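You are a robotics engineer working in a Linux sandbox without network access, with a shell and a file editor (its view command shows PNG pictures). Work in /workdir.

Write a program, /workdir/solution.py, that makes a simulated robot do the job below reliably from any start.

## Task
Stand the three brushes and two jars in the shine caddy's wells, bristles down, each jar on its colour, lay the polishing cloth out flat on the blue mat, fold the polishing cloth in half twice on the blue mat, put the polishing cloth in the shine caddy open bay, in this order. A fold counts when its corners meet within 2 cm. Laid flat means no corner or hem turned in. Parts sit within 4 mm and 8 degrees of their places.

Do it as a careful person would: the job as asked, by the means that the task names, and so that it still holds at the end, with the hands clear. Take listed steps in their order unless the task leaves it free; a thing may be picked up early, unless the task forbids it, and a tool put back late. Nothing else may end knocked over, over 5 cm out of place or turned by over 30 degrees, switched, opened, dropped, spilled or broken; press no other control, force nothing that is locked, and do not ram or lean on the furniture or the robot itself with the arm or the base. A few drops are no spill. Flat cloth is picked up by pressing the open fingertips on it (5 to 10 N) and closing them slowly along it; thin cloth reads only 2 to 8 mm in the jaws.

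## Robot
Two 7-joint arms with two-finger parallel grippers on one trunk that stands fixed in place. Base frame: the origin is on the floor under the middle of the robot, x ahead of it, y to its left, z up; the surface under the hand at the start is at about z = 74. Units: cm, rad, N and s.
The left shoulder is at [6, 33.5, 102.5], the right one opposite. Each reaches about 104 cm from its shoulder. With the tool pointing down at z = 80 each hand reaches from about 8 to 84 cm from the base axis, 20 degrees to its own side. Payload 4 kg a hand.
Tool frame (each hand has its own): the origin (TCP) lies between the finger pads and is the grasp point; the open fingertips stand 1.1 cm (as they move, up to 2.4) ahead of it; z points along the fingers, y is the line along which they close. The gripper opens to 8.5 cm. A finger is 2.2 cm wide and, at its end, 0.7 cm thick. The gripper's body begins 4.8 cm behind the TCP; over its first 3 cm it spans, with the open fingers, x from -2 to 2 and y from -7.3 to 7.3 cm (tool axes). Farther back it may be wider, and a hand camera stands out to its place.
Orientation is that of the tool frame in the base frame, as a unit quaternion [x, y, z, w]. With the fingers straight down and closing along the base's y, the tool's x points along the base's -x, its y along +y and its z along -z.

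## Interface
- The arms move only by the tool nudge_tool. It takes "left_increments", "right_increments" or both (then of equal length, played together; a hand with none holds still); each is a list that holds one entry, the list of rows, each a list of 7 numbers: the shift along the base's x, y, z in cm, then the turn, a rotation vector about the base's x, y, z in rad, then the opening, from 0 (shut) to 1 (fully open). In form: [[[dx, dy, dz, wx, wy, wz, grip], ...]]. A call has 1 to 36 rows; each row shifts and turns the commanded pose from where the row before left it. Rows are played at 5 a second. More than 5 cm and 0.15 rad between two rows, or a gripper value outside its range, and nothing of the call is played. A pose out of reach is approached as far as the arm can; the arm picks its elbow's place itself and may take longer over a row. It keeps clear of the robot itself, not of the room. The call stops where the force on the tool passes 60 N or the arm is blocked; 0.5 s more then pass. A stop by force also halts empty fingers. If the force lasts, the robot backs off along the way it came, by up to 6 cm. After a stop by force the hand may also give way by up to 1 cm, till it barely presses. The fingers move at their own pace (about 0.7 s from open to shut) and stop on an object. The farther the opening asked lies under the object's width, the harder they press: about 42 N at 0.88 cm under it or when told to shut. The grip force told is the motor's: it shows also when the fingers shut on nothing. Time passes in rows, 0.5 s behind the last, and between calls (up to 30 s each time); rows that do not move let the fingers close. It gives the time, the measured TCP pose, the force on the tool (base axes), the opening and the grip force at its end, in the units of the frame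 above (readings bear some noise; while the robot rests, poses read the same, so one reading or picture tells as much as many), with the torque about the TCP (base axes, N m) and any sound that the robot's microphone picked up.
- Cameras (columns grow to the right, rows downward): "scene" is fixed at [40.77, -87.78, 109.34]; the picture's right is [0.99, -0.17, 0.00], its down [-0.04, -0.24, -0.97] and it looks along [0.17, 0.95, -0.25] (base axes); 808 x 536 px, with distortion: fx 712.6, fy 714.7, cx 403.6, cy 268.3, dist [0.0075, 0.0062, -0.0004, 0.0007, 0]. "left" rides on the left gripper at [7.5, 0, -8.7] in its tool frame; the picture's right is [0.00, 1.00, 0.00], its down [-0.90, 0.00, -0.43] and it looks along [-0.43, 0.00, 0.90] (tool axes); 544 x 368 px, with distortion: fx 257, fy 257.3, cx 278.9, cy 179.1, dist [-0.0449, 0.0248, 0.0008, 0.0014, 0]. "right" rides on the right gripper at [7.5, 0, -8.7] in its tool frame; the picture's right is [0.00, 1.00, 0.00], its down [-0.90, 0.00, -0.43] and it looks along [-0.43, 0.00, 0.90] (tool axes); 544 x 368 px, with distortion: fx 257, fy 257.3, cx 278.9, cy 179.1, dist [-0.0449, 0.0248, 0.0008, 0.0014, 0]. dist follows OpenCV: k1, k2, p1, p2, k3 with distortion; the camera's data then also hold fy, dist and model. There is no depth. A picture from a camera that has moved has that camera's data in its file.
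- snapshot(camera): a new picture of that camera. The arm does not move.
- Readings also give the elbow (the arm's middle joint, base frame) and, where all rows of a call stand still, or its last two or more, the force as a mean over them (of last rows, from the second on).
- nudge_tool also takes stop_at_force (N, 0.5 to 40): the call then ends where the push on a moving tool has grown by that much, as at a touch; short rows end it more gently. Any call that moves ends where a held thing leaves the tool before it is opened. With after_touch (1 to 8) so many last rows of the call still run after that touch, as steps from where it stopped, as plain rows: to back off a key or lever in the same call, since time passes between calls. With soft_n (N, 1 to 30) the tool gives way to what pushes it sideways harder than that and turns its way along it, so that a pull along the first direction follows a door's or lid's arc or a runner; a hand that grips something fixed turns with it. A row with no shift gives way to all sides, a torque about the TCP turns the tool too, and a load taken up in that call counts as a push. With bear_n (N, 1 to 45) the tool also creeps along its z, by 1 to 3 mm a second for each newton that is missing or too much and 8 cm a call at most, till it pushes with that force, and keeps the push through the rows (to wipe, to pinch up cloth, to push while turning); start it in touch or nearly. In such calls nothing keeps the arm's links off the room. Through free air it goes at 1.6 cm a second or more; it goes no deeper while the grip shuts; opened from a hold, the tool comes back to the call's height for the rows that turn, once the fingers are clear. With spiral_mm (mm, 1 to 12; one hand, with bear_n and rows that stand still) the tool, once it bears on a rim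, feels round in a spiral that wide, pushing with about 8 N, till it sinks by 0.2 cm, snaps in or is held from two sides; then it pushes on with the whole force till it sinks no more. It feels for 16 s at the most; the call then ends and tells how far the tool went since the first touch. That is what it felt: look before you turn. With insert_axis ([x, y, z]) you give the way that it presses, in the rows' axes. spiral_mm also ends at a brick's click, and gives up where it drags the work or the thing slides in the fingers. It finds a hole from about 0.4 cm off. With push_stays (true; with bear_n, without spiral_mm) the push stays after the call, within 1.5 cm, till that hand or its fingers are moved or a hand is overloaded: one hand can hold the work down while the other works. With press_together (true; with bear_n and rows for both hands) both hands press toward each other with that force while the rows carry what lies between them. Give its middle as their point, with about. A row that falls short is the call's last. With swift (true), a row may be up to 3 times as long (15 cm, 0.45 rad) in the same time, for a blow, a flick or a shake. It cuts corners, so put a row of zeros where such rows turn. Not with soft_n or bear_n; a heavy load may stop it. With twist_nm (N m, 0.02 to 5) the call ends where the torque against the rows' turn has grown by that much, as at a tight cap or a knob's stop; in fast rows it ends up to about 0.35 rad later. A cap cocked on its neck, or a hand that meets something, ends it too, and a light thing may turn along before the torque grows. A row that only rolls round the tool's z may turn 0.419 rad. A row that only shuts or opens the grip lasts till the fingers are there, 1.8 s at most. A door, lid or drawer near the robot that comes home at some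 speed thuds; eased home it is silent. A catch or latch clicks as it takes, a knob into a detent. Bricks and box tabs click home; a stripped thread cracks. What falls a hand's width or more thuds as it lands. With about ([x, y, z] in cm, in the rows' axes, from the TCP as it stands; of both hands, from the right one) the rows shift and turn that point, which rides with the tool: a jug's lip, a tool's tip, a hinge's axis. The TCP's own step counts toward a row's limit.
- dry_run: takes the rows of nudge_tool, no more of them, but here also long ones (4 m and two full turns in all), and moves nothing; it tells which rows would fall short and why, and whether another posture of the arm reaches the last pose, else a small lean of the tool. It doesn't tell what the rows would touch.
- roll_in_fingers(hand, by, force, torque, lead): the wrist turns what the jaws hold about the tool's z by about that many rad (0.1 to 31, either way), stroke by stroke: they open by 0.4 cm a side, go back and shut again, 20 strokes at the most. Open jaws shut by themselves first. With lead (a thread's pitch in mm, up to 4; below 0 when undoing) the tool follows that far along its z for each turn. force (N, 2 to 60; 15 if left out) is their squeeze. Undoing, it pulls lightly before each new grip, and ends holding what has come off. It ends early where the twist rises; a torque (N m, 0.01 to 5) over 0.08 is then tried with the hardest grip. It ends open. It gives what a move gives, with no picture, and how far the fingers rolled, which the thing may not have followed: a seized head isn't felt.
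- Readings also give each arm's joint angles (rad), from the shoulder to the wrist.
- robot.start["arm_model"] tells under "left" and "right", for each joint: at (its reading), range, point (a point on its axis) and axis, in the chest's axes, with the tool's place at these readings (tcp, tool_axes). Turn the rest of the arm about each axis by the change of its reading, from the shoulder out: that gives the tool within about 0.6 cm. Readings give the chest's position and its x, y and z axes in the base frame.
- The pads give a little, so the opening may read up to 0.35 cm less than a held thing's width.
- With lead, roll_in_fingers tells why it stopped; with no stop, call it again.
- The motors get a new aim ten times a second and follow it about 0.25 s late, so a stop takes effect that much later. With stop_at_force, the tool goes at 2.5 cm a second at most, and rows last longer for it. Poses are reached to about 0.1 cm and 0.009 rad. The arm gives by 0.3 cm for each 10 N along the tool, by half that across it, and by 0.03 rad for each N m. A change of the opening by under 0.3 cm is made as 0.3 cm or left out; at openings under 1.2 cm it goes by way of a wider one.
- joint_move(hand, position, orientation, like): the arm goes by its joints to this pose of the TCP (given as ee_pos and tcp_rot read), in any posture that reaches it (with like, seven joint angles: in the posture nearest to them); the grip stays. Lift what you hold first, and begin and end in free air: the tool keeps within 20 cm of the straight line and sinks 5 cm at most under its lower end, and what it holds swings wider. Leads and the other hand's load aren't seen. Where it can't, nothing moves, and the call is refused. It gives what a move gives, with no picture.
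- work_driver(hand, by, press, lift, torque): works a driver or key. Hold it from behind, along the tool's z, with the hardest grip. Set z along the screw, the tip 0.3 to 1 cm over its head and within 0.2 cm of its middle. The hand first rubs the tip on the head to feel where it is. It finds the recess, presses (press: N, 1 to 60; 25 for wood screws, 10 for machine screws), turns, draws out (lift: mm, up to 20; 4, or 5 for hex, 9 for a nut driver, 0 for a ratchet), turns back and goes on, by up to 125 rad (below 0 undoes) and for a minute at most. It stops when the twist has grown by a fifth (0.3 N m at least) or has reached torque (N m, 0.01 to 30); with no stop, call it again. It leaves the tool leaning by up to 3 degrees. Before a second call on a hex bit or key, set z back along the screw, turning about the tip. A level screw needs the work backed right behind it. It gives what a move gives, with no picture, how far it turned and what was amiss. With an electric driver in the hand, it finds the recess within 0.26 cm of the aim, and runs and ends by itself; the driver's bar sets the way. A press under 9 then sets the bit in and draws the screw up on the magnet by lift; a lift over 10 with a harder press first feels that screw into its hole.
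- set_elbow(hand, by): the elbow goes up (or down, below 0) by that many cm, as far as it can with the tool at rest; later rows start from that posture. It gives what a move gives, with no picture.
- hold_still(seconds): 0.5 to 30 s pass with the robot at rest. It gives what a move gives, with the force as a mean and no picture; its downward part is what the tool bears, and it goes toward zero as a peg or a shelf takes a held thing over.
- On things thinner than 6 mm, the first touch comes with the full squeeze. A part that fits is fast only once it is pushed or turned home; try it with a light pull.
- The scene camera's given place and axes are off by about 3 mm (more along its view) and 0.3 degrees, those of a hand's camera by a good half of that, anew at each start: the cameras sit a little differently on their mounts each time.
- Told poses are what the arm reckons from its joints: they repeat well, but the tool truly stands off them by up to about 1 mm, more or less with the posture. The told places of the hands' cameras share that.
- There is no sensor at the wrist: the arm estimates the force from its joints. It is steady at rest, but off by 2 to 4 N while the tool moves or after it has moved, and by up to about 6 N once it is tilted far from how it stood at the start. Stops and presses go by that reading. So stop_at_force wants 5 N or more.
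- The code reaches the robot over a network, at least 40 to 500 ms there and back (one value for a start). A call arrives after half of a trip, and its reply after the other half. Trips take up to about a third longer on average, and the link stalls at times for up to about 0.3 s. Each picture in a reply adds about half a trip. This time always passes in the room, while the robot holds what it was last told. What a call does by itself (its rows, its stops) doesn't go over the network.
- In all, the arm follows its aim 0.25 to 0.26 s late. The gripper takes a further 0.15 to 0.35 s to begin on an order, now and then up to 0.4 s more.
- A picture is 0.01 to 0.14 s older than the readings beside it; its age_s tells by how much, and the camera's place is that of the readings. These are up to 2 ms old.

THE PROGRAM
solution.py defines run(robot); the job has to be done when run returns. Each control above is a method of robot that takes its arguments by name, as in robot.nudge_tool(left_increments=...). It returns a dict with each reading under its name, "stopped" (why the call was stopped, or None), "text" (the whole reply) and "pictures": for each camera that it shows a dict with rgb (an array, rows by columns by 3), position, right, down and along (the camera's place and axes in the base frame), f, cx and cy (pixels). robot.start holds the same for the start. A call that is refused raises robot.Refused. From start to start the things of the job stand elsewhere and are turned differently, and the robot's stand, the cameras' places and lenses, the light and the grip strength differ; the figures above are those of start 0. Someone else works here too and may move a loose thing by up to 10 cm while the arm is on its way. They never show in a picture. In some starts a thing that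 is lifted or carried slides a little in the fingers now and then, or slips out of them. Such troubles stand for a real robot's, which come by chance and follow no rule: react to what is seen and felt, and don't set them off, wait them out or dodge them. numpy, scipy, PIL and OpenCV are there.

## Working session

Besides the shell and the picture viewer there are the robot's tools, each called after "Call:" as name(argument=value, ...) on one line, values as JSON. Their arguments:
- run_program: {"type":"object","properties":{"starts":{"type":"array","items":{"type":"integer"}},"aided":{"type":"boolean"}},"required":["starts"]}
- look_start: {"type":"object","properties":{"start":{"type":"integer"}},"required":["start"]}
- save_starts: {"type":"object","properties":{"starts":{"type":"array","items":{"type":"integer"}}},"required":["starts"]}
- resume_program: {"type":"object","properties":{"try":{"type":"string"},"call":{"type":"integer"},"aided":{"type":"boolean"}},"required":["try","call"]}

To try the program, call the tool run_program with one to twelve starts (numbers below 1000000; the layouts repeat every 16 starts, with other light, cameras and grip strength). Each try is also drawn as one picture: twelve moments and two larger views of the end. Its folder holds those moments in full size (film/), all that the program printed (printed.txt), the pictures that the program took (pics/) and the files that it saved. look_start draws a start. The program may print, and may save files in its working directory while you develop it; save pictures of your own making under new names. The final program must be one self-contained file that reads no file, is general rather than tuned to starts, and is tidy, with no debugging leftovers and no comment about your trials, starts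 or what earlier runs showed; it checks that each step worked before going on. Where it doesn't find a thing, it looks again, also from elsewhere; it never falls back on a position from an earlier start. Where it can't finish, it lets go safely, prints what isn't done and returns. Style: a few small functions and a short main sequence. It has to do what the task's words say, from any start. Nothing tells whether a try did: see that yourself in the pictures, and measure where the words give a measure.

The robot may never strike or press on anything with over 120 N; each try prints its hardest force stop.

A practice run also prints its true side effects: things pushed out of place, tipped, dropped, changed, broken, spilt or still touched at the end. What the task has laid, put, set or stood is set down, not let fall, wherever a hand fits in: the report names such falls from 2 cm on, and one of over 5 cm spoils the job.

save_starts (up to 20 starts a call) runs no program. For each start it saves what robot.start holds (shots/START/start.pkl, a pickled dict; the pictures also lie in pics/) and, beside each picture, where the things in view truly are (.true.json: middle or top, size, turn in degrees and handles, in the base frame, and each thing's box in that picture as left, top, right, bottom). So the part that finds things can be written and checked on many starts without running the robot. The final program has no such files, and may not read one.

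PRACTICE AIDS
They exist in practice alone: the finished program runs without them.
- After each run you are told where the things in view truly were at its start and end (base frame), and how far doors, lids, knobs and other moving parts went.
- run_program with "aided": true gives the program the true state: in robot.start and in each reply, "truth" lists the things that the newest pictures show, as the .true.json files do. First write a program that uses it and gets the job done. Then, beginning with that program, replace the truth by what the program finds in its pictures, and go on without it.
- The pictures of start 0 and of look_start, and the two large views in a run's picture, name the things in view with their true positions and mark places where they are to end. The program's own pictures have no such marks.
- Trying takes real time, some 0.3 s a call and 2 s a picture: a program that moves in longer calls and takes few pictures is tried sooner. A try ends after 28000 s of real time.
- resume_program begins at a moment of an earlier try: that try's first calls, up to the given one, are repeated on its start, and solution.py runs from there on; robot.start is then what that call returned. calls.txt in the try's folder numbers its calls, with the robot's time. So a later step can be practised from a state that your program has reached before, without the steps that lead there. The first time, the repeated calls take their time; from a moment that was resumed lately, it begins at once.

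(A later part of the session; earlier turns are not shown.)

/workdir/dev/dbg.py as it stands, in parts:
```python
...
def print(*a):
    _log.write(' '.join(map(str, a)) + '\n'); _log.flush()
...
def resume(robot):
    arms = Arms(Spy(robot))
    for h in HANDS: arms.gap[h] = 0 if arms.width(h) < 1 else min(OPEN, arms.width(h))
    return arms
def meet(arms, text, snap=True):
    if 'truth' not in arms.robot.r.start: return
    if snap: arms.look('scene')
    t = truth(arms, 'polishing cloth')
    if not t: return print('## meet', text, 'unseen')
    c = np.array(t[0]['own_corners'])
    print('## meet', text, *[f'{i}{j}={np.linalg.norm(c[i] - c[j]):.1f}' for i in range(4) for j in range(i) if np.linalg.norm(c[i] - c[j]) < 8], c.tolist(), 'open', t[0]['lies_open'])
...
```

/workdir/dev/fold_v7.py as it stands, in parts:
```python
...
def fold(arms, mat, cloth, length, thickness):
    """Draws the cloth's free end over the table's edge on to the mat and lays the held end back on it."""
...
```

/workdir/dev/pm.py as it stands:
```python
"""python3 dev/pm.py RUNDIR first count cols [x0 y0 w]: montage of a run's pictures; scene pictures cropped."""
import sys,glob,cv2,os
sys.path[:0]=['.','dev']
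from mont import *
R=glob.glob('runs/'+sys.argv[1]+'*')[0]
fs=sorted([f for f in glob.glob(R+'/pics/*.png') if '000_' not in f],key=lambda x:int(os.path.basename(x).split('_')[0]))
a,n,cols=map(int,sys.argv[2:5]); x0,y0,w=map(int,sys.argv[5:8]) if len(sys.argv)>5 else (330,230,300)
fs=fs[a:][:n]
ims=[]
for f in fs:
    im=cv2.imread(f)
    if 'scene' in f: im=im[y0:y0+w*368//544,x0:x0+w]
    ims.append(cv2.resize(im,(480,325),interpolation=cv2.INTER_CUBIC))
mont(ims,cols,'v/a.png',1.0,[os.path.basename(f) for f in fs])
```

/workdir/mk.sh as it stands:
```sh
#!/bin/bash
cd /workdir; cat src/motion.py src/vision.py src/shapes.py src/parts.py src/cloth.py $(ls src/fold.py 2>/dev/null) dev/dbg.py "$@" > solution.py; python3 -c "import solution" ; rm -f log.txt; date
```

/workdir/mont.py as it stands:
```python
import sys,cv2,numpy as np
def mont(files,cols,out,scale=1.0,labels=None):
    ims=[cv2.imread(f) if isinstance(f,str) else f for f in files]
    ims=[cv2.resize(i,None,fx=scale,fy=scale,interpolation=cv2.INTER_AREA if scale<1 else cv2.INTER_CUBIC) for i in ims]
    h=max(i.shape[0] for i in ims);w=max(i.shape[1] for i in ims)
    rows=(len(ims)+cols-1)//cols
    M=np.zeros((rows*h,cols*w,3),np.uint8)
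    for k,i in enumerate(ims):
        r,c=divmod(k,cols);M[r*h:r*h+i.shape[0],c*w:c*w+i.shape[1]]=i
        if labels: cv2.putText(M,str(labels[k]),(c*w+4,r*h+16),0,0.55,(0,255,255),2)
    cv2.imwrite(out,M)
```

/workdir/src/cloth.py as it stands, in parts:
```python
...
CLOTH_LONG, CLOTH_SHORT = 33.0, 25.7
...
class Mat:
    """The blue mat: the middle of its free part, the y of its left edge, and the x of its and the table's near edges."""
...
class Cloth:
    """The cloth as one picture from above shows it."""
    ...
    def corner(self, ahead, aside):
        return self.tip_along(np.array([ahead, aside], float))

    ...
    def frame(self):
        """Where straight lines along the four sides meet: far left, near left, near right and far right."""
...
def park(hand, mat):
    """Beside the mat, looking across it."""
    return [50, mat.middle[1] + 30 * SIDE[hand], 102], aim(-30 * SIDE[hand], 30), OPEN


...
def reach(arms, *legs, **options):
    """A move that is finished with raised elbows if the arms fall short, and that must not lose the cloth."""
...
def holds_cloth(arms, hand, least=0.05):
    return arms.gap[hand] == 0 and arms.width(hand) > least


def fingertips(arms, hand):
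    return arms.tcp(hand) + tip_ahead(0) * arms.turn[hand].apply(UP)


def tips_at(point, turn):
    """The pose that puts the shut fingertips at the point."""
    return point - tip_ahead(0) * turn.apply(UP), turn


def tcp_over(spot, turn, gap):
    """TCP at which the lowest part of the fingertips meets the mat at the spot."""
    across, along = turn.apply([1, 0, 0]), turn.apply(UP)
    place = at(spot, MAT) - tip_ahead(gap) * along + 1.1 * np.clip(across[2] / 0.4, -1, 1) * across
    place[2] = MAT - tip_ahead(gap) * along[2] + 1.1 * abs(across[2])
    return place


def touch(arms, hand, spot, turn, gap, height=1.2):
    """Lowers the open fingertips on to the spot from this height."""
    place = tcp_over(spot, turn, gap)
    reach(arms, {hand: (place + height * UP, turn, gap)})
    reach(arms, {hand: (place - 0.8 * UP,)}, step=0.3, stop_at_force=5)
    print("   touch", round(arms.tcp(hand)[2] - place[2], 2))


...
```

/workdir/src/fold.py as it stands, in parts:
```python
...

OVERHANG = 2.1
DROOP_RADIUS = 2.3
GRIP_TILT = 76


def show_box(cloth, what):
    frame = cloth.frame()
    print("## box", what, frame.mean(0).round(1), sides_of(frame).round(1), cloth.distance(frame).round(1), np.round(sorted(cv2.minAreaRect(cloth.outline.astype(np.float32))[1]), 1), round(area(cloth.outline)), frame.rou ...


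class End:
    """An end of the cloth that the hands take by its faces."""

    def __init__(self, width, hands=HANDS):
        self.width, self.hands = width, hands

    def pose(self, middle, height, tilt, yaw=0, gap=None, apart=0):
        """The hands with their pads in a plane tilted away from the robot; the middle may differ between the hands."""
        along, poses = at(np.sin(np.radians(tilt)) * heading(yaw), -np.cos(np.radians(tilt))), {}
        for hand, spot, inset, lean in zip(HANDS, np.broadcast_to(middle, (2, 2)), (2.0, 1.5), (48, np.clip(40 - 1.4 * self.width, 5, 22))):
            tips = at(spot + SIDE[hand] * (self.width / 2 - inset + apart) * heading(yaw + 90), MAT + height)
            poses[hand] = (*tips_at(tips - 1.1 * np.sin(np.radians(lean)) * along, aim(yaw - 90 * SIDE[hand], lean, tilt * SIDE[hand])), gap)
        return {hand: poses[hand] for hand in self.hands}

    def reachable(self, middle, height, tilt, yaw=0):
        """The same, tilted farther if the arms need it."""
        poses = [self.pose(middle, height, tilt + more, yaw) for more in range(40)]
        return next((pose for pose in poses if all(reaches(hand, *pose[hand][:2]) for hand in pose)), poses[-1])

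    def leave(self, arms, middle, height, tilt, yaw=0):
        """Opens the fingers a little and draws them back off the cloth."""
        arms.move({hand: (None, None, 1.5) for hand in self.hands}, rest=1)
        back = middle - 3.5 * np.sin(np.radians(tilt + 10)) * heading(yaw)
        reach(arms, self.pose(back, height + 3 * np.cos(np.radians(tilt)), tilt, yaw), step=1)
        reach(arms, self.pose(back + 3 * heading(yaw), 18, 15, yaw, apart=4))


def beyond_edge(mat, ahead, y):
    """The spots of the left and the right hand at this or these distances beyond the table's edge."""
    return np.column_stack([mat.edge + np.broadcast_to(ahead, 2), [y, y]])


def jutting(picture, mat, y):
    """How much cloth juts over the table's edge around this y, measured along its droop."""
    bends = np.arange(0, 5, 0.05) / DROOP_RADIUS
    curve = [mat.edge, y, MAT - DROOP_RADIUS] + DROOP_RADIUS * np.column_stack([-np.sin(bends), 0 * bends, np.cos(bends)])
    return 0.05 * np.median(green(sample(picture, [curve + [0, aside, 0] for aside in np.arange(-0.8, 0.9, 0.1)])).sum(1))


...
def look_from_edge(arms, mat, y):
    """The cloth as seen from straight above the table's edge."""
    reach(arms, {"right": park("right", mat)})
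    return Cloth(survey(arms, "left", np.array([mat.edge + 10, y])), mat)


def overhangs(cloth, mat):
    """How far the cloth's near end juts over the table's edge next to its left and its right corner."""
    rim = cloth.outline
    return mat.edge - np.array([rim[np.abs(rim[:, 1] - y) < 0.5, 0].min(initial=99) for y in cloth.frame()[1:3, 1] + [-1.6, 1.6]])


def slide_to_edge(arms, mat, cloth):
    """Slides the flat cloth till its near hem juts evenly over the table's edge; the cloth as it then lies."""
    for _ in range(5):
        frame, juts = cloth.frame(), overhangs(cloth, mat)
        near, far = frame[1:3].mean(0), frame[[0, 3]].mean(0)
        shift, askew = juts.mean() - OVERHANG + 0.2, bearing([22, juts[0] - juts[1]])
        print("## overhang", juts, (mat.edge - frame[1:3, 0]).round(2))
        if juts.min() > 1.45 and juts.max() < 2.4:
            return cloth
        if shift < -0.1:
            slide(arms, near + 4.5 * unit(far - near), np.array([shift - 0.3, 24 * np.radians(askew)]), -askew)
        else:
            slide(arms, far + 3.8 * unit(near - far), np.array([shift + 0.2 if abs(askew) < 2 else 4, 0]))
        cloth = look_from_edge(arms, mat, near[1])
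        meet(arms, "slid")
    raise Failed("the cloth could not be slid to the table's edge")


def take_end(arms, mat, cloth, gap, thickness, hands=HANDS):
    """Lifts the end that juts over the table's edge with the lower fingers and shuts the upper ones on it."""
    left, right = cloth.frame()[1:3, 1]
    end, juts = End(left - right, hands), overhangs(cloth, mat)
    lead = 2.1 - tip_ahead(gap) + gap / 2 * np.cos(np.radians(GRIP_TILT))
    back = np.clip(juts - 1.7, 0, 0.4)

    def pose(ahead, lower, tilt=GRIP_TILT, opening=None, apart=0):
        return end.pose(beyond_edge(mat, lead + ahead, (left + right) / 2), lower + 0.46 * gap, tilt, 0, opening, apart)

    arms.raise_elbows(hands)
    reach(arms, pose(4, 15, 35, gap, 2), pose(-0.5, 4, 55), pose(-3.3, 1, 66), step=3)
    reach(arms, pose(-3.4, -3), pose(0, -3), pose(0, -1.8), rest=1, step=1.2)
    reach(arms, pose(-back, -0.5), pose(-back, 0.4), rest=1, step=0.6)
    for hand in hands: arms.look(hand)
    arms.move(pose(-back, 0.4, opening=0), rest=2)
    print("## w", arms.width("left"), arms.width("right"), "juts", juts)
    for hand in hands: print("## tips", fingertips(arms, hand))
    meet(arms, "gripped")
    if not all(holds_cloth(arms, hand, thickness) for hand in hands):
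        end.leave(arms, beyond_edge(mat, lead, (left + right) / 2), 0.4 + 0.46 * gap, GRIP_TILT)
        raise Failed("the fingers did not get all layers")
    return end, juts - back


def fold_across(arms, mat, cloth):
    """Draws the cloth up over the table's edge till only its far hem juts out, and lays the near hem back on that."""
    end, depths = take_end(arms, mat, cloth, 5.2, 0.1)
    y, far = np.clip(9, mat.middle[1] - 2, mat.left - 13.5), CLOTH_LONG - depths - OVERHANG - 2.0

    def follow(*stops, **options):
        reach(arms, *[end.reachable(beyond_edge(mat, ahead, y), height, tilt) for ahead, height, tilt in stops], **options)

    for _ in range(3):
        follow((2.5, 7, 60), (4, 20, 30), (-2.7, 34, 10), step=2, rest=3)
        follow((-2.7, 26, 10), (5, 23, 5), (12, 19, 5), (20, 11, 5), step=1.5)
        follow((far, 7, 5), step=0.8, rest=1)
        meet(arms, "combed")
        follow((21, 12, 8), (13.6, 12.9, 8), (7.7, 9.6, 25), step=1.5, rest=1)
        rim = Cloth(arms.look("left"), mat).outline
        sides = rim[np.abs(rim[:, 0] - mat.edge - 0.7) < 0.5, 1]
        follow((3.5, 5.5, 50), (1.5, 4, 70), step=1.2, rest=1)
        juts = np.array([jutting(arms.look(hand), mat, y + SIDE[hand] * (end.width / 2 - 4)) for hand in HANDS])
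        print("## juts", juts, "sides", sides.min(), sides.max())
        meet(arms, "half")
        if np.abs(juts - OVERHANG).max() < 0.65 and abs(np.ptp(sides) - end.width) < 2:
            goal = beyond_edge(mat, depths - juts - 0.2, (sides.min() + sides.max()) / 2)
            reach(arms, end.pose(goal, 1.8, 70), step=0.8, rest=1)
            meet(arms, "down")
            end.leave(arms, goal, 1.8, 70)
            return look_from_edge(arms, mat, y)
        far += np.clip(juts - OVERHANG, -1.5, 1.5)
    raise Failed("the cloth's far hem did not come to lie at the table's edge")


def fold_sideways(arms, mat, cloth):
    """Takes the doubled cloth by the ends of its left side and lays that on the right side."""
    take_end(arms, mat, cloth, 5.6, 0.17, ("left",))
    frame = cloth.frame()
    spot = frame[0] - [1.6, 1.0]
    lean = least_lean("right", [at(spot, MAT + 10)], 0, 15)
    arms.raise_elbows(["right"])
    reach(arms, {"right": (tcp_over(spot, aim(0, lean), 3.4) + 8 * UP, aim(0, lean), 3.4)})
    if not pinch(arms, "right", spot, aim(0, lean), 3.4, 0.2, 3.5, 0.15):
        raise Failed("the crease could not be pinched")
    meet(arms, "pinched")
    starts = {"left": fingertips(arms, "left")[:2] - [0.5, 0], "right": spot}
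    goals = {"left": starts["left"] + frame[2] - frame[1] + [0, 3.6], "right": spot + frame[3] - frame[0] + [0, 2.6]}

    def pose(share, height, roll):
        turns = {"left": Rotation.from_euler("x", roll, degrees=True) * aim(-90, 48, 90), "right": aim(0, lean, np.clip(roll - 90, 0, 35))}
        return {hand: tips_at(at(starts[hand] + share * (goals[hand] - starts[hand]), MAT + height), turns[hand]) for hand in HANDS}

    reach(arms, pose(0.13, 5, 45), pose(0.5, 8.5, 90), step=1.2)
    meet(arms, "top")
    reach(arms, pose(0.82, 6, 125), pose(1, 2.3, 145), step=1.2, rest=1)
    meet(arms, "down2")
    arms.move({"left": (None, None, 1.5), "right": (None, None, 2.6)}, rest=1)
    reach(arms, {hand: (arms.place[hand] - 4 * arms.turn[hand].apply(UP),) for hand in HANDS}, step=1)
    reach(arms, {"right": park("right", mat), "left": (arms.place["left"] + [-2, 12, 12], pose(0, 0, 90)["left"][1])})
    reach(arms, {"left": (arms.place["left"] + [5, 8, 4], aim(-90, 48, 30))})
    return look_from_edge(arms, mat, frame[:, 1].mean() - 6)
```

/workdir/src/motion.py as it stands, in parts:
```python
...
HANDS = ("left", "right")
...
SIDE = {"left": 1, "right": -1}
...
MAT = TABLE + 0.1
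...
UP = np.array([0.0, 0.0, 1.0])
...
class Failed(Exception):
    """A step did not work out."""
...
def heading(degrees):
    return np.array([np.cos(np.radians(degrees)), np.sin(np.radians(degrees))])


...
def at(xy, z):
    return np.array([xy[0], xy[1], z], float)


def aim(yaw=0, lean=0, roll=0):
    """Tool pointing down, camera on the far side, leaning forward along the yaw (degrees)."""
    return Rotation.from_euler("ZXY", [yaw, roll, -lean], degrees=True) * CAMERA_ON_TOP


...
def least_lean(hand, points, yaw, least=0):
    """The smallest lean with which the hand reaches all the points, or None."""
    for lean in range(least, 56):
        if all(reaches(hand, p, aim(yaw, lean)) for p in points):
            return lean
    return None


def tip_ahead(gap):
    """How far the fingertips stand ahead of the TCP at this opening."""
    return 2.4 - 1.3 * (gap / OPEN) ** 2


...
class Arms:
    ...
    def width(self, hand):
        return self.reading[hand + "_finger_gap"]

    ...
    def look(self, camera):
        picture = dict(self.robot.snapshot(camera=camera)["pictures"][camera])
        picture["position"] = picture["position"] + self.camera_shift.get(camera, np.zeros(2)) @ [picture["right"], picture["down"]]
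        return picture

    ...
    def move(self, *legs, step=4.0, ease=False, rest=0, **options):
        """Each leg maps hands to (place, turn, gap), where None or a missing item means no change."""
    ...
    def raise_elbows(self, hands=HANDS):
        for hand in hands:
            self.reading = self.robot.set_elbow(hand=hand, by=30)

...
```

View /workdir/v/a.png

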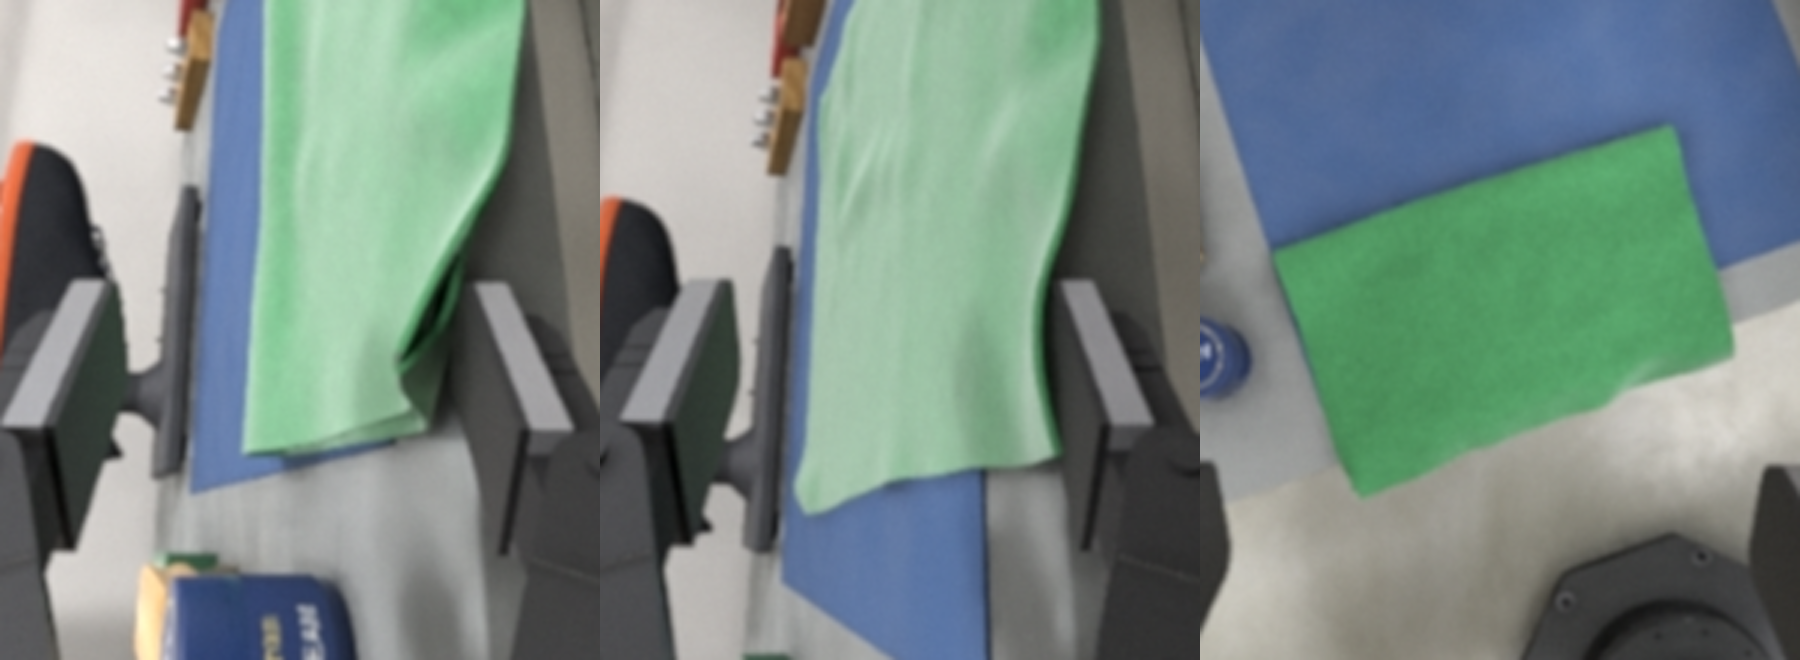

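```bash
cd /workdir && python3 - <<'EOF'
s = open('src/fold.py').read()
def block(text, start, end):
    i = text.index(start); j = text.index(end, i)
    return text[i:j]
s = s.replace('OVERHANG = 2.1', 'OVERHANG = 1.95').replace('(2.0, 1.5), (48,', '(2.4, 1.5), (48,')
s = s.replace(block(s, 'def overhangs', 'def slide_to_edge'), '''def sides_at_edge(cloth, mat):
    """The y of the cloth's left and right side where it crosses the table's edge."""
    sides = cloth.outline[cloth.outline[:, 0] < max(mat.edge + 1, cloth.outline[:, 0].min() + 3), 1]
    return np.array([sides.max(), sides.min()])


def overhangs(cloth, mat):
    """How far the cloth's near end juts over the table's edge next to its left and its right corner."""
    rim = cloth.outline
    return mat.edge - np.array([rim[np.abs(rim[:, 1] - y) < 0.5, 0].min() for y in cloth.frame()[1:3, 1] + [-2, 2]])


''')
s = s.replace(block(s, 'def take_end', 'def fold_across'), '''def take_end(arms, mat, cloth, layers, hands=HANDS):
    """Lifts the end that juts over the table's edge with the lower fingers and shuts the upper ones on it."""
    sides, juts = sides_at_edge(cloth, mat), overhangs(cloth, mat)
    end, wide, push = End(sides[0] - sides[1], hands), 4.4 + 0.6 * layers, 0.2 if layers == 1 else 0.9

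    def pose(ahead, lower, gap, tilt=GRIP_TILT, apart=0):
        """The lower fingertips this far beyond the table's edge and this high above it."""
        lead = 2.4 - tip_ahead(gap) + gap / 2 * np.cos(np.radians(GRIP_TILT))
        return end.pose(beyond_edge(mat, ahead + lead, sides.mean()), lower + 0.47 * gap, tilt, 0, gap, apart)

    arms.raise_elbows(hands)
    reach(arms, pose(4, 15, wide, 35, 2), pose(-1, 4, wide, 55), pose(-3.6, 1, wide, 66), step=3)
    reach(arms, pose(-3.7, -3, wide), pose(-0.3, -3, wide), rest=1, step=1.2)
    reach(arms, *[pose(*stop) for stop in np.linspace((-0.3, -3, wide), (-0.6, 0.9, 2.6), 8)], pose(push - 0.6, 1.0, 2.6), rest=1, step=0.5)
    for hand in hands: arms.look(hand)
    arms.move({hand: (arms.place[hand] - 0.3 * UP, None, 0) for hand in hands}, rest=2)
    print("## w", arms.width("left"), arms.width("right"), "juts", juts, "sides", sides)
    for hand in hands: print("## tips", fingertips(arms, hand))
    meet(arms, "gripped")
    if not all(holds_cloth(arms, hand, 0.05 + 0.055 * layers) for hand in hands):
        end.leave(arms, beyond_edge(mat, push, sides.mean()), 2.2, GRIP_TILT)
        raise Failed("the fingers did not get all layers")
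    return end, juts - 0.2


''')
s = s.replace('take_end(arms, mat, cloth, 5.2, 0.1)', 'take_end(arms, mat, cloth, 1)').replace('OVERHANG - 2.0', 'OVERHANG - 2.35').replace('take_end(arms, mat, cloth, 5.6, 0.17, ("left",))', 'take_end(arms, mat, cloth, 2, ("left",))')
s = s.replace('''        rim = Cloth(arms.look("left"), mat).outline
        sides = rim[np.abs(rim[:, 0] - mat.edge - 0.7) < 0.5, 1]
''', '''        sides = sides_at_edge(Cloth(arms.look("left"), mat), mat)
''').replace('"sides", sides.min(), sides.max())', '"sides", sides)').replace('(sides.min() + sides.max()) / 2', 'sides.mean()').replace('far += np.clip(juts - OVERHANG, -1.5, 1.5)', 'far += np.clip(0.4 * (juts + juts.mean()) - 0.8 * OVERHANG, -1.5, 1.5)')
s = s.replace('+ [0, 3.6]', '+ [0, 4.4]')
open('src/fold.py', 'w').write(s)
EOF
cat > dev/e42.py <<'EOF'
def run(robot):
    arms = resume(robot)
    mat = Mat([70.7, 3.2], 20.8, 52.8, 48.78)
    arms.camera_shift = {'left': np.array([0.08, 0.32]), 'right': np.array([0.02, 0])}
    cloth = look_from_edge(arms, mat, 7.5)
    meet(arms, 'f1'); show_box(cloth, 'f1')
    cloth = fold_sideways(arms, mat, cloth)
    meet(arms, 'f2'); show_box(cloth, 'f2')
EOF
./mk.sh dev/e42.py; tail -14 runs/082*/calls.txt | cut -c1-100
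```

```text
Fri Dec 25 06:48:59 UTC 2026
138 249.5 s nudge_tool
139 252.8 s nudge_tool
140 253.0 s snapshot
141 253.1 s snapshot
142 253.9 s set_elbow
143 258.3 s nudge_tool
144 260.9 s nudge_tool
145 262.6 s nudge_tool
146 262.6 s snapshot
147 264.4 s nudge_tool
148 264.5 s snapshot
149 265.8 s nudge_tool
150 267.2 s nudge_tool
151 269.8 s nudge_tool
```

Call:
resume_program(try="082_start11", call=139, aided=true)

```text
start 11: the program crashed; ended at 283 s after 22 calls; force stops 0; side effects: polishing cloth is still touched; picture: runs/083_start11/film.png
truly, at the start (base frame, cm): black cream jar middle [65.2, -23.6, 76.9], turned 0.0 degrees; brown cream jar middle [57.4, -23.6, 76.9], turned 0.0 degrees; dauber brush middle [71.8, -23.3, 78.7], turned -90.0 degrees; dauber brush middle [71.8, -31.3, 78.7], turned -90.0 degrees; shine brush middle [61.2, -31.3, 76.8], turned 0.0 degrees; polishing cloth middle [78.1, -6.7, 76.0], its own corners [[73.6, 1.4, 74.2], [69.3, -7.6, 74.5], [84.9, -9.7, 74.2], [84.1, 0.9, 74.3]], 24% lying open; blue mat top [70.8, 3.0, 74.1], turned -90.0 degrees; shine caddy open bay top [64.3, -27.3, 74.8], turned 0.0 degrees; navy cream jar middle [57.3, 26.3, 76.1], turned -90.0 degrees; thumb nut middle [55.8, -41.2, 74.7], turned -90.0 degrees; suede brush middle [68.3, 26.3, 76.0], turned -2.0 degrees; spacer middle [55.8, -46.8, 75.7], turned -90.0 degrees; thumb nut middle [62.0, -41.2, 74.7], turned -90.0 degrees; spacer middle [62.0, -46.8, 75.7], turned -90.0 degrees; sole brush middle [56.3, -56.5, 76.0], turned -88.0 degrees; thumb nut middle [68.2, -41.2, 74.7], turned -90.0 degrees
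truly, at the end (base frame, cm): black cream jar middle [65.2, -23.6, 76.9], turned 0.0 degrees; brown cream jar middle [57.4, -23.6, 76.9], turned 0.0 degrees; dauber brush middle [71.8, -23.3, 78.7], turned -90.0 degrees; dauber brush middle [71.8, -31.3, 78.7], turned -90.0 degrees; polishing cloth middle [54.4, 8.3, 74.9], its own corners [[46.7, -3.7, 73.0], [46.9, -3.9, 73.4], [47.0, 17.0, 78.5], [48.4, 17.3, 78.5]], 43% lying open; blue mat top [70.8, 3.0, 74.1], turned -90.0 degrees; navy cream jar middle [57.3, 26.3, 76.1], turned -90.0 degrees; suede brush middle [68.3, 26.3, 76.0], turned -2.0 degrees; lace box middle [81.0, 26.3, 75.3], turned 2.0 degrees; brown carton right bottom flap middle [58.3, 40.5, 74.5], turned to -0.0 degrees (shut 90.0, open 0.0); brown carton right wall middle [67.3, 40.5, 74.5], turned to 2.0 degrees (shut 90.0, open 0.0); brown carton back bottom flap middle [57.9, 44.0, 75.2], turned to 0.0 degrees (shut 90.0, open 0.0); brown carton back wall middle [67.3, 44.0, 75.2], turned to 178.0 degrees (shut 90.0, open 0.0); brown carton right top flap middle [76.3, 40.5, 74.5], turned to -0.0 degrees (shut 90.0, open 0.0); brown carton back top flap middle [76.7, 44.0, 75.2], turned to 0.0 degrees (shut 90.0, open 0.0); shiny stud middle [95.4, 4.8, 90.8], turned -90.0 degrees
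truly, parts that move: brown carton right bottom flap turns from 90 (shut) to 0 (open) degrees: -0 at the start, -0 to -0 on the way, -0 at the end; brown carton back bottom flap turns from 90 (shut) to 0 (open) degrees: 0 at the start, 0 to 0 on the way, 0 at the end; brown carton right wall turns from 90 (shut) to 0 (open) degrees: 2 at the start, 2 to 2 on the way, 2 at the end; brown carton back wall turns from 90 (shut) to 0 (open) degrees: 178 at the start, 178 to 178 on the way, 178 at the end; brown carton back top flap turns from 90 (shut) to 0 (open) degrees: 0 at the start, 0 to 0 on the way, 0 at the end; brown carton right top flap turns from 90 (shut) to 0 (open) degrees: -0 at the start, -0 to -0 on the way, -0 at the end
Traceback (most recent call last):
  File "solution.py", line 1343, in run
    cloth = fold_sideways(arms, mat, cloth)
  File "solution.py", line 1274, in fold_sideways
    reach(arms, pose(0.13, 5, 45), pose(0.5, 8.5, 90), step=1.2)
    ~~~~~^^^^^^^^^^^^^^^^^^^^^^^^^^^^^^^^^^^^^^^^^^^^^^^^^^^^^^^
  File "solution.py", line 780, in reach
    raise Failed("the hands cannot get there")
<run_path>.Failed: the hands cannot get there
```

```bash
cd /workdir && grep -e '^##' -e '!!' runs/083*/log.txt | cut -c1-220; python3 dev/pm.py 083 -12 12 4 300 240 320
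```

```text
## meet f1 10=0.5 32=0.7 [[46.9, -4.5, 71.9], [46.8, -4.7, 72.3], [46.3, 20.6, 73.7], [46.9, 20.7, 74.0]] open 0.49
## box f1 [54.6  8. ] [16.4 25.6 14.9 26.3] [0.4 0.5 0.5 0.2] [16.3 26.7] 405 [[62.9, 20.8], [46.5, 21.1], [47.0, -4.6], [61.9, -5.4]]
   !! ['left hand out of reach, approached as far as the arm can: row 1']
## w 0.24 8.52 juts [2.48 1.98] sides [21.1 -4.8]
## tips [48.76 18.65 76.23]
## meet gripped 10=0.5 32=1.3 [[46.7, -4.5, 72.1], [46.6, -4.7, 72.5], [47.2, 19.2, 76.7], [48.4, 19.5, 76.4]] open 0.49
   !! ['right hand out of reach, approached as far as the arm can: row 1']
## w r 0.2
## meet pinched 10=0.5 32=1.3 [[46.7, -3.7, 73.1], [46.9, -3.9, 73.5], [47.2, 19.2, 76.7], [48.4, 19.5, 76.4]] open 0.48
   !! ['left hand out of reach, approached as far as the arm can: row 5 (row 5: joint 4, 7 at its end (1 is at the shoulder); sh']
   !! ['left hand out of reach, approached as far as the arm can: row 1']
   !! ['right hand out of reach, approached as far as the arm can: row 1']
   !! ['left hand out of reach, approached as far as the arm can: row 1 (row 1: joint 4, 7 at its end (1 is at the shoulder); sh']
```

View /workdir/v/a.png

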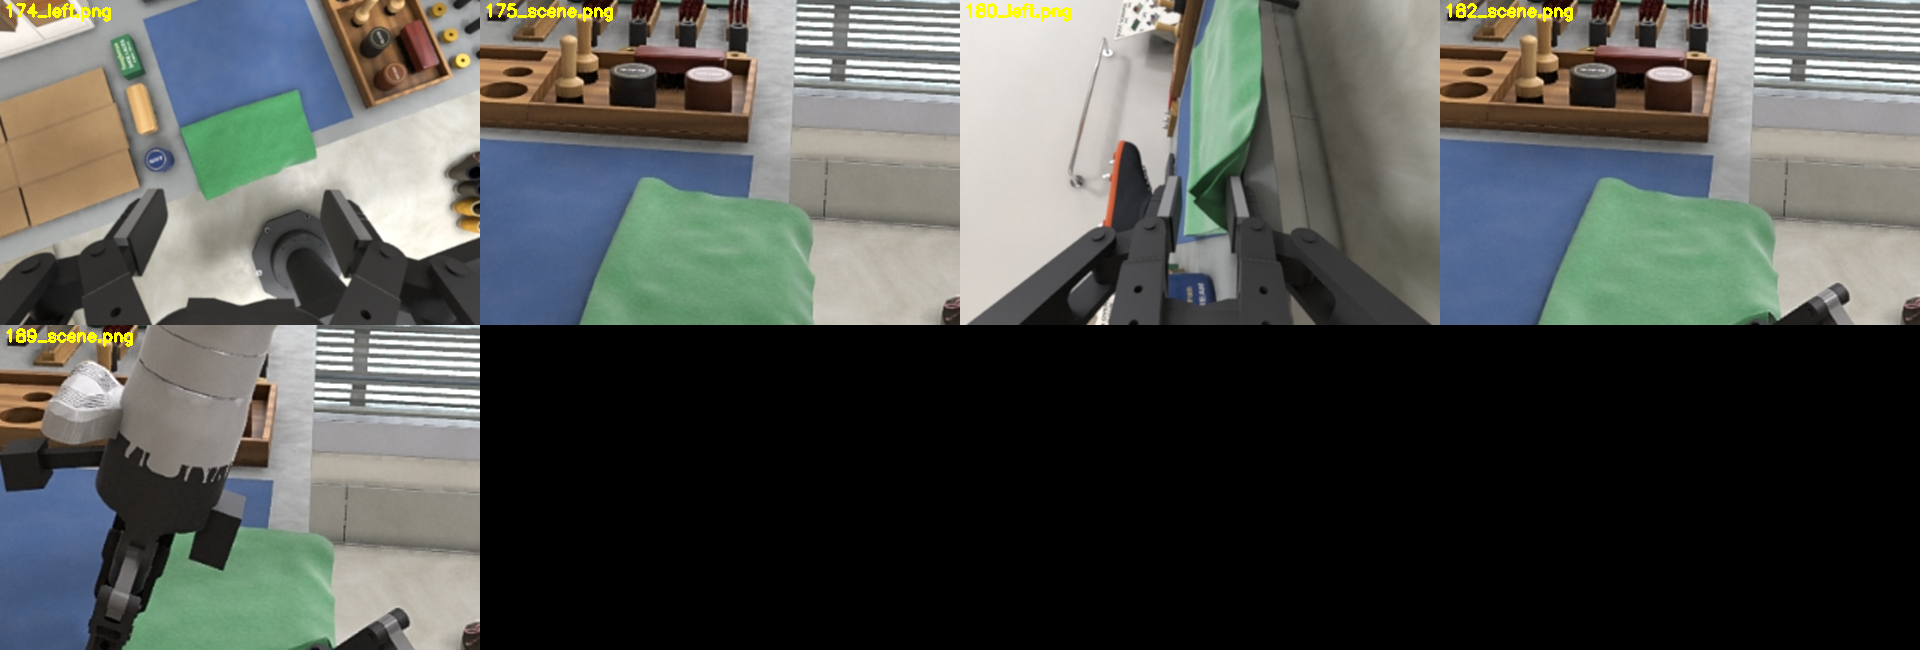

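```bash
cd /workdir && python3 - <<'EOF'
s = open('src/fold.py').read()
def block(text, start, end):
    i = text.index(start); j = text.index(end, i) if end else None
    return text[i:j]
s = s.replace(block(s, 'class End:', '    def reachable'), '''class End:
    """An end of the cloth that the hands take by its faces, each with its inset from the side, its yaw and its lean."""

    def __init__(self, width, hands):
        self.width, self.hands = width, hands
        self.grips = [(2.4, -90, 48) if "right" in hands else (1.7, 90, 0), (1.6, 90, np.clip(40 - 1.4 * width, 5, 22))]

    def pose(self, middle, height, tilt, yaw=0, gap=None, apart=0):
        """The hands with their pads in a plane tilted away from the robot; the middle may differ between the hands."""
        along, poses = at(np.sin(np.radians(tilt)) * heading(yaw), -np.cos(np.radians(tilt))), {}
        for hand, spot, (inset, turn, lean) in zip(HANDS, np.broadcast_to(middle, (2, 2)), self.grips):
            tips = at(spot + SIDE[hand] * (self.width / 2 - inset + apart) * heading(yaw + 90), MAT + height)
            poses[hand] = (*tips_at(tips - 1.1 * np.sin(np.radians(lean)) * along, aim(yaw + turn, lean, -tilt * np.sign(turn))), gap)
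        return {hand: poses[hand] for hand in self.hands}

''')
s = s.replace(block(s, 'def take_end', '    for hand in hands: arms.look'), '''def take_end(arms, mat, cloth, layers, hands=HANDS):
    """Lifts the end that juts over the table's edge with the lower fingers and shuts the upper ones on it."""
    sides, juts = sides_at_edge(cloth, mat), overhangs(cloth, mat)
    end, wide, push = End(sides[0] - sides[1], hands), 4.4 + 0.6 * layers, 0.2 * layers
    grip_tilt, aside = (76, 0) if hands == HANDS else (84, min(13 - sides[0], 0))

    def pose(ahead, lower, gap, tilt=grip_tilt, apart=0):
        """The lower fingertips this far beyond the table's edge and this high above it."""
        lead = 2.4 - tip_ahead(gap) + gap / 2 * np.cos(np.radians(grip_tilt))
        return end.pose(beyond_edge(mat, ahead + lead, sides.mean()), lower + 0.48 * gap, tilt, 0, gap, apart)

    arms.raise_elbows(hands)
    reach(arms, pose(4, 15, wide, 35, aside + 1), pose(-1, 4, wide, 55, aside), pose(-3.6, 1, wide, 66, aside), step=3)
    reach(arms, pose(-3.7, -3, wide, apart=aside), pose(-3.7, -3, wide), pose(-0.3, -3, wide), rest=1, step=1.2)
    reach(arms, *[pose(*stop) for stop in np.linspace((-0.3, -3, wide), (-0.5, 0.9, 2.6), 8)], pose(push - 0.5, 0.9, 2.6), rest=1, step=0.5)
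''')
s = s.replace('2.2, GRIP_TILT)', '2.2, grip_tilt)').replace('GRIP_TILT = 76\n', '')
s = s.replace(block(s, 'def fold_sideways', None), '''def pinch_crease(arms, corner):
    """Pins the crease near its left end with one fingertip of the right hand and draws the other up to it; the lean."""
    spot = corner - [1.7, 0.9]
    lean = least_lean("right", [at(spot, MAT + 10)], 0, 15)
    arms.raise_elbows(["right"])
    reach(arms, {"right": (tcp_over(spot, aim(0, lean), 3.2) + 8 * UP, aim(0, lean), 3.2)})
    touch(arms, "right", spot, aim(0, lean), 3.2, 3.5)
    start = arms.place["right"] - 0.15 * UP
    arms.move(*[{"right": (start - [0, 1.6 - gap / 2, 0], None, gap)} for gap in (3.2, 2.7, 2.2, 1.7, 1.2, 0)], rest=1)
    print("## w r", arms.width("right"))
    reach(arms, {"right": (arms.place["right"] + 1.5 * UP,)})
    return lean


def fold_sideways(arms, mat, cloth):
    """Takes the doubled cloth by the ends of its left side and lays that on the right side."""
    frame = cloth.frame()
    depth = take_end(arms, mat, cloth, 2, ("left",))[1][0]
    lean = pinch_crease(arms, frame[0])
    meet(arms, "pinched")
    starts = np.array([fingertips(arms, hand)[:2] for hand in HANDS])

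    def pose(share, height, roll, goals):
        turns = (Rotation.from_euler("xyz", [roll, 6 + 12 * share, -8 * share], degrees=True) * aim(90, 0, -90),
                 aim(0, lean, np.clip(roll - 90, 0, 35)))
        return {hand: tips_at(at(spot, MAT + height), turn) for hand, spot, turn in zip(HANDS, starts + share * (goals - starts), turns)}

    goals = starts - [0, CLOTH_SHORT - 4]
    reach(arms, pose(0.13, 5, 45, goals), pose(0.5, 8.5, 90, goals), step=1.2, rest=1)
    meet(arms, "top")
    rim = Cloth(arms.look("right"), mat).outline
    near, far = (rim[np.abs(rim[:, 0] - x) < 1, 1].min(initial=y + 2) for x, y in zip((mat.edge + 1, starts[1, 0] - 2), frame[2:, 1]))
    jut = jutting(arms.look("left"), mat, near + 2.5)
    print("## lower", near, far, jut, depth)
    goals = np.array([[mat.edge - jut + depth, near + 1.7], [frame[3, 0] - 1.7, far + 2.0]])
    reach(arms, pose(0.82, 6, 130, goals), pose(1, 2.2, 160, goals), step=1.2, rest=1)
    meet(arms, "down2")
    arms.move({"left": (None, None, 1.5), "right": (None, None, 2.6)}, rest=1)
    reach(arms, {hand: (arms.place[hand] - 3.5 * arms.turn[hand].apply(UP),) for hand in HANDS}, step=1)
    reach(arms, {"right": park("right", mat), "left": (at([mat.edge + 2, near + 8], MAT + 18), aim(0, 45))})
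    return look_from_edge(arms, mat, near + 6)
''')
open('src/fold.py', 'w').write(s)
EOF
./mk.sh dev/e42.py
```

```text
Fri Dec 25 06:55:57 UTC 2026
```

Call:
resume_program(try="082_start11", call=139, aided=true)

```text
start 11: the program crashed; ended at 267 s after 10 calls; force stops 0; side effects: none; picture: runs/084_start11/film.png
truly, at the start (base frame, cm): black cream jar middle [65.2, -23.6, 76.9], turned 0.0 degrees; brown cream jar middle [57.4, -23.6, 76.9], turned 0.0 degrees; dauber brush middle [71.8, -23.3, 78.7], turned -90.0 degrees; dauber brush middle [71.8, -31.3, 78.7], turned -90.0 degrees; shine brush middle [61.2, -31.3, 76.8], turned 0.0 degrees; polishing cloth middle [78.1, -6.7, 76.0], its own corners [[73.6, 1.4, 74.2], [69.3, -7.6, 74.5], [84.9, -9.7, 74.2], [84.1, 0.9, 74.3]], 24% lying open; blue mat top [70.8, 3.0, 74.1], turned -90.0 degrees; shine caddy open bay top [64.3, -27.3, 74.8], turned 0.0 degrees; navy cream jar middle [57.3, 26.3, 76.1], turned -90.0 degrees; thumb nut middle [55.8, -41.2, 74.7], turned -90.0 degrees; suede brush middle [68.3, 26.3, 76.0], turned -2.0 degrees; spacer middle [55.8, -46.8, 75.7], turned -90.0 degrees; thumb nut middle [62.0, -41.2, 74.7], turned -90.0 degrees; spacer middle [62.0, -46.8, 75.7], turned -90.0 degrees; sole brush middle [56.3, -56.5, 76.0], turned -88.0 degrees; thumb nut middle [68.2, -41.2, 74.7], turned -90.0 degrees
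truly, at the end (base frame, cm): black cream jar middle [65.2, -23.6, 76.9], turned 0.0 degrees; brown cream jar middle [57.4, -23.6, 76.9], turned 0.0 degrees; dauber brush middle [71.8, -23.3, 78.7], turned -90.0 degrees; dauber brush middle [71.8, -31.3, 78.7], turned -90.0 degrees; shine brush middle [61.2, -31.3, 76.8], turned 0.0 degrees; polishing cloth middle [54.1, 7.9, 74.2], its own corners [[46.9, -4.5, 71.9], [46.8, -4.7, 72.3], [46.3, 20.6, 73.7], [46.9, 20.7, 74.0]], 49% lying open; blue mat top [70.8, 3.0, 74.1], turned -90.0 degrees; shine caddy open bay top [64.3, -27.3, 74.8], turned 0.0 degrees; navy cream jar middle [57.3, 26.3, 76.1], turned -90.0 degrees; suede brush middle [68.3, 26.3, 76.0], turned -2.0 degrees; thumb nut middle [55.8, -41.2, 74.7], turned -90.0 degrees; brown carton right bottom flap middle [58.3, 40.5, 74.5], turned to -0.0 degrees (shut 90.0, open 0.0); thumb nut middle [62.0, -41.2, 74.7], turned -90.0 degrees; spacer middle [55.8, -46.8, 75.7], turned -90.0 degrees; brown carton back bottom flap middle [57.9, 44.0, 75.2], turned to 0.0 degrees (shut 90.0, open 0.0); spacer middle [62.0, -46.8, 75.7], turned -90.0 degrees
truly, parts that move: brown carton right bottom flap turns from 90 (shut) to 0 (open) degrees: -0 at the start, -0 to -0 on the way, -0 at the end; brown carton back bottom flap turns from 90 (shut) to 0 (open) degrees: 0 at the start, 0 to 0 on the way, 0 at the end
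Traceback (most recent call last):
  File "solution.py", line 1358, in run
    cloth = fold_sideways(arms, mat, cloth)
  File "solution.py", line 1274, in fold_sideways
    depth = take_end(arms, mat, cloth, 2, ("left",))[1][0]
            ~~~~~~~~^^^^^^^^^^^^^^^^^^^^^^^^^^^^^^^^
  File "solution.py", line 1215, in take_end
    reach(arms, pose(-3.7, -3, wide, apart=aside), pose(-3.7, -3, wide), pose(-0.3, -3, wide), rest=1, step=1.2)
    ~~~~~^^^^^^^^^^^^^^^^^^^^^^^^^^^^^^^^^^^^^^^^^^^^^^^^^^^^^^^^^^^^^^^^^^^^^^^^^^^^^^^^^^^^^^^^^^^^^^^^^^^^^^^
  File "solution.py", line 780, in reach
    raise Failed("the hands cannot get there")
<run_path>.Failed: the hands cannot get there
```

```bash
cd /workdir && grep -v snap runs/084*/log.txt | cut -c1-260; python3 dev/pm.py 084 -12 12 4 300 260 340
```

```text
[1] t=253.7/1 r p=[50.07, -26.84, 101.99] a=[30, 30, 0] f=[0.0, -0.4, -0.8] gap=8.52 e=[10, -28, 144] q=[1.1, 0.1, 1.3, 2.0, -0.7, 0.8, 1.1]
[2] t=254.4/1 l p=[46.65, 11.89, 110.02] a=[-20, 30, 0] f=[1.2, -0.4, 0.7] gap=8.52 e=[4, 28, 144] q=[-1.3, -0.1, -1.7, 1.8, -0.1, 0.8, 0.0]
## meet f1 10=0.5 32=0.7 [[46.9, -4.5, 71.9], [46.8, -4.7, 72.3], [46.3, 20.6, 73.7], [46.9, 20.7, 74.0]] open 0.49
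## box f1 [54.6  8. ] [16.4 25.6 14.9 26.3] [0.5 0.5 0.5 0.2] [16.3 26.7] 405 [[62.9, 20.8], [46.5, 21.1], [47.0, -4.6], [61.9, -5.4]]
[5] t=255.5/4
   !! ['left hand out of reach, approached as far as the arm can: row 1']
[6] t=261.7/10 l p=[43.79, 11.28, 78.72] a=[90, 0, -66] f=[1.8, -0.3, 0.4] gap=5.64 e=[7, -7, 115] q=[-1.6, -1.3, -2.6, 2.5, -0.8, -1.0, -2.4]
[7] t=263.0/11 l p=[43.57, 11.34, 74.81] a=[91, -1, -81] f=[0.1, 1.2, 2.1] gap=5.64 e=[1, -9, 101] q=[-1.5, -1.6, -2.7, 2.3, -1.2, -1.1, -2.4]
   !! ["left hand out of reach, approached as far as the arm can: row 4 (row 4: the arm would meet the robot's body; short by 0."]
[8] t=264.8/12
   !! ['left hand out of reach, approached as far as the arm can: row 1']
[9] t=265.7/13
   !! ['right hand out of reach, approached as far as the arm can: row 1']
[10] t=266.6/13 l p=[43.91, 12.21, 74.75] a=[90, 0, -81] f=[1.7, 0.6, 0.8] gap=5.64 e=[17, -8, 104] q=[-1.9, -1.5, -3.0, 2.3, -1.2, -1.5, -2.3]
   !! ["left hand out of reach, approached as far as the arm can: row 2 (row 2: the arm would meet the robot's body; short by 1."]
```

View /workdir/v/a.png

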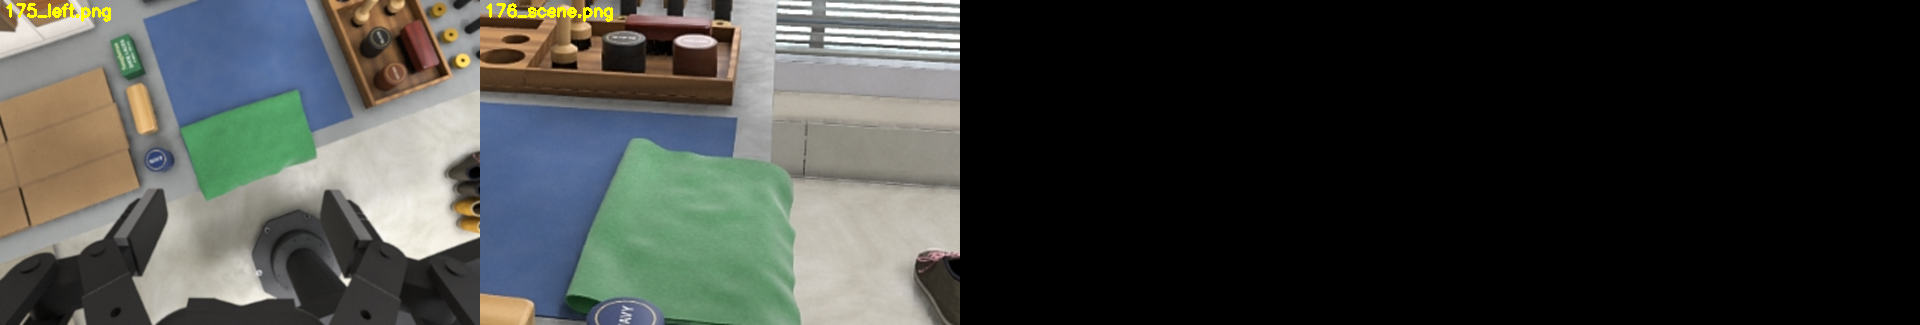

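```bash
cd /workdir && python3 - <<'EOF'
s = open('src/fold.py').read()
s = s.replace("def pose(self, middle, height, tilt, yaw=0, gap=None, apart=0):", "def pose(self, middle, height, tilt, yaw=0, gap=None, apart=0, swing=0):")
s = s.replace("aim(yaw + turn, lean, -tilt * np.sign(turn))), gap)", "aim(yaw + turn, lean + swing, -tilt * np.sign(turn))), gap)")
s = s.replace("grip_tilt, aside = (76, 0) if hands == HANDS else (84, min(13 - sides[0], 0))", "grip_tilt, swing = (76, 0) if hands == HANDS else (84, -48)")
s = s.replace("def pose(ahead, lower, gap, tilt=grip_tilt, apart=0):", "def pose(ahead, lower, gap, tilt=grip_tilt, swing=0):")
s = s.replace("lower + 0.48 * gap, tilt, 0, gap, apart)", "lower + 0.48 * gap, tilt, 0, gap, 0, swing)")
s = s.replace("pose(4, 15, wide, 35, aside + 1), pose(-1, 4, wide, 55, aside), pose(-3.6, 1, wide, 66, aside), step=3)", "pose(4, 15, wide, 35, swing), pose(-1, 4, wide, 55, swing), pose(-3.8, 1, wide, 66, swing), step=3)")
s = s.replace("pose(-3.7, -3, wide, apart=aside), pose(-3.7, -3, wide)", "pose(-4.2, -3, wide, swing=swing), pose(-3.5, -3, wide)")
open('src/fold.py', 'w').write(s)
EOF
./mk.sh dev/e42.py
```

```text
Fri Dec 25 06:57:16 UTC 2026
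```

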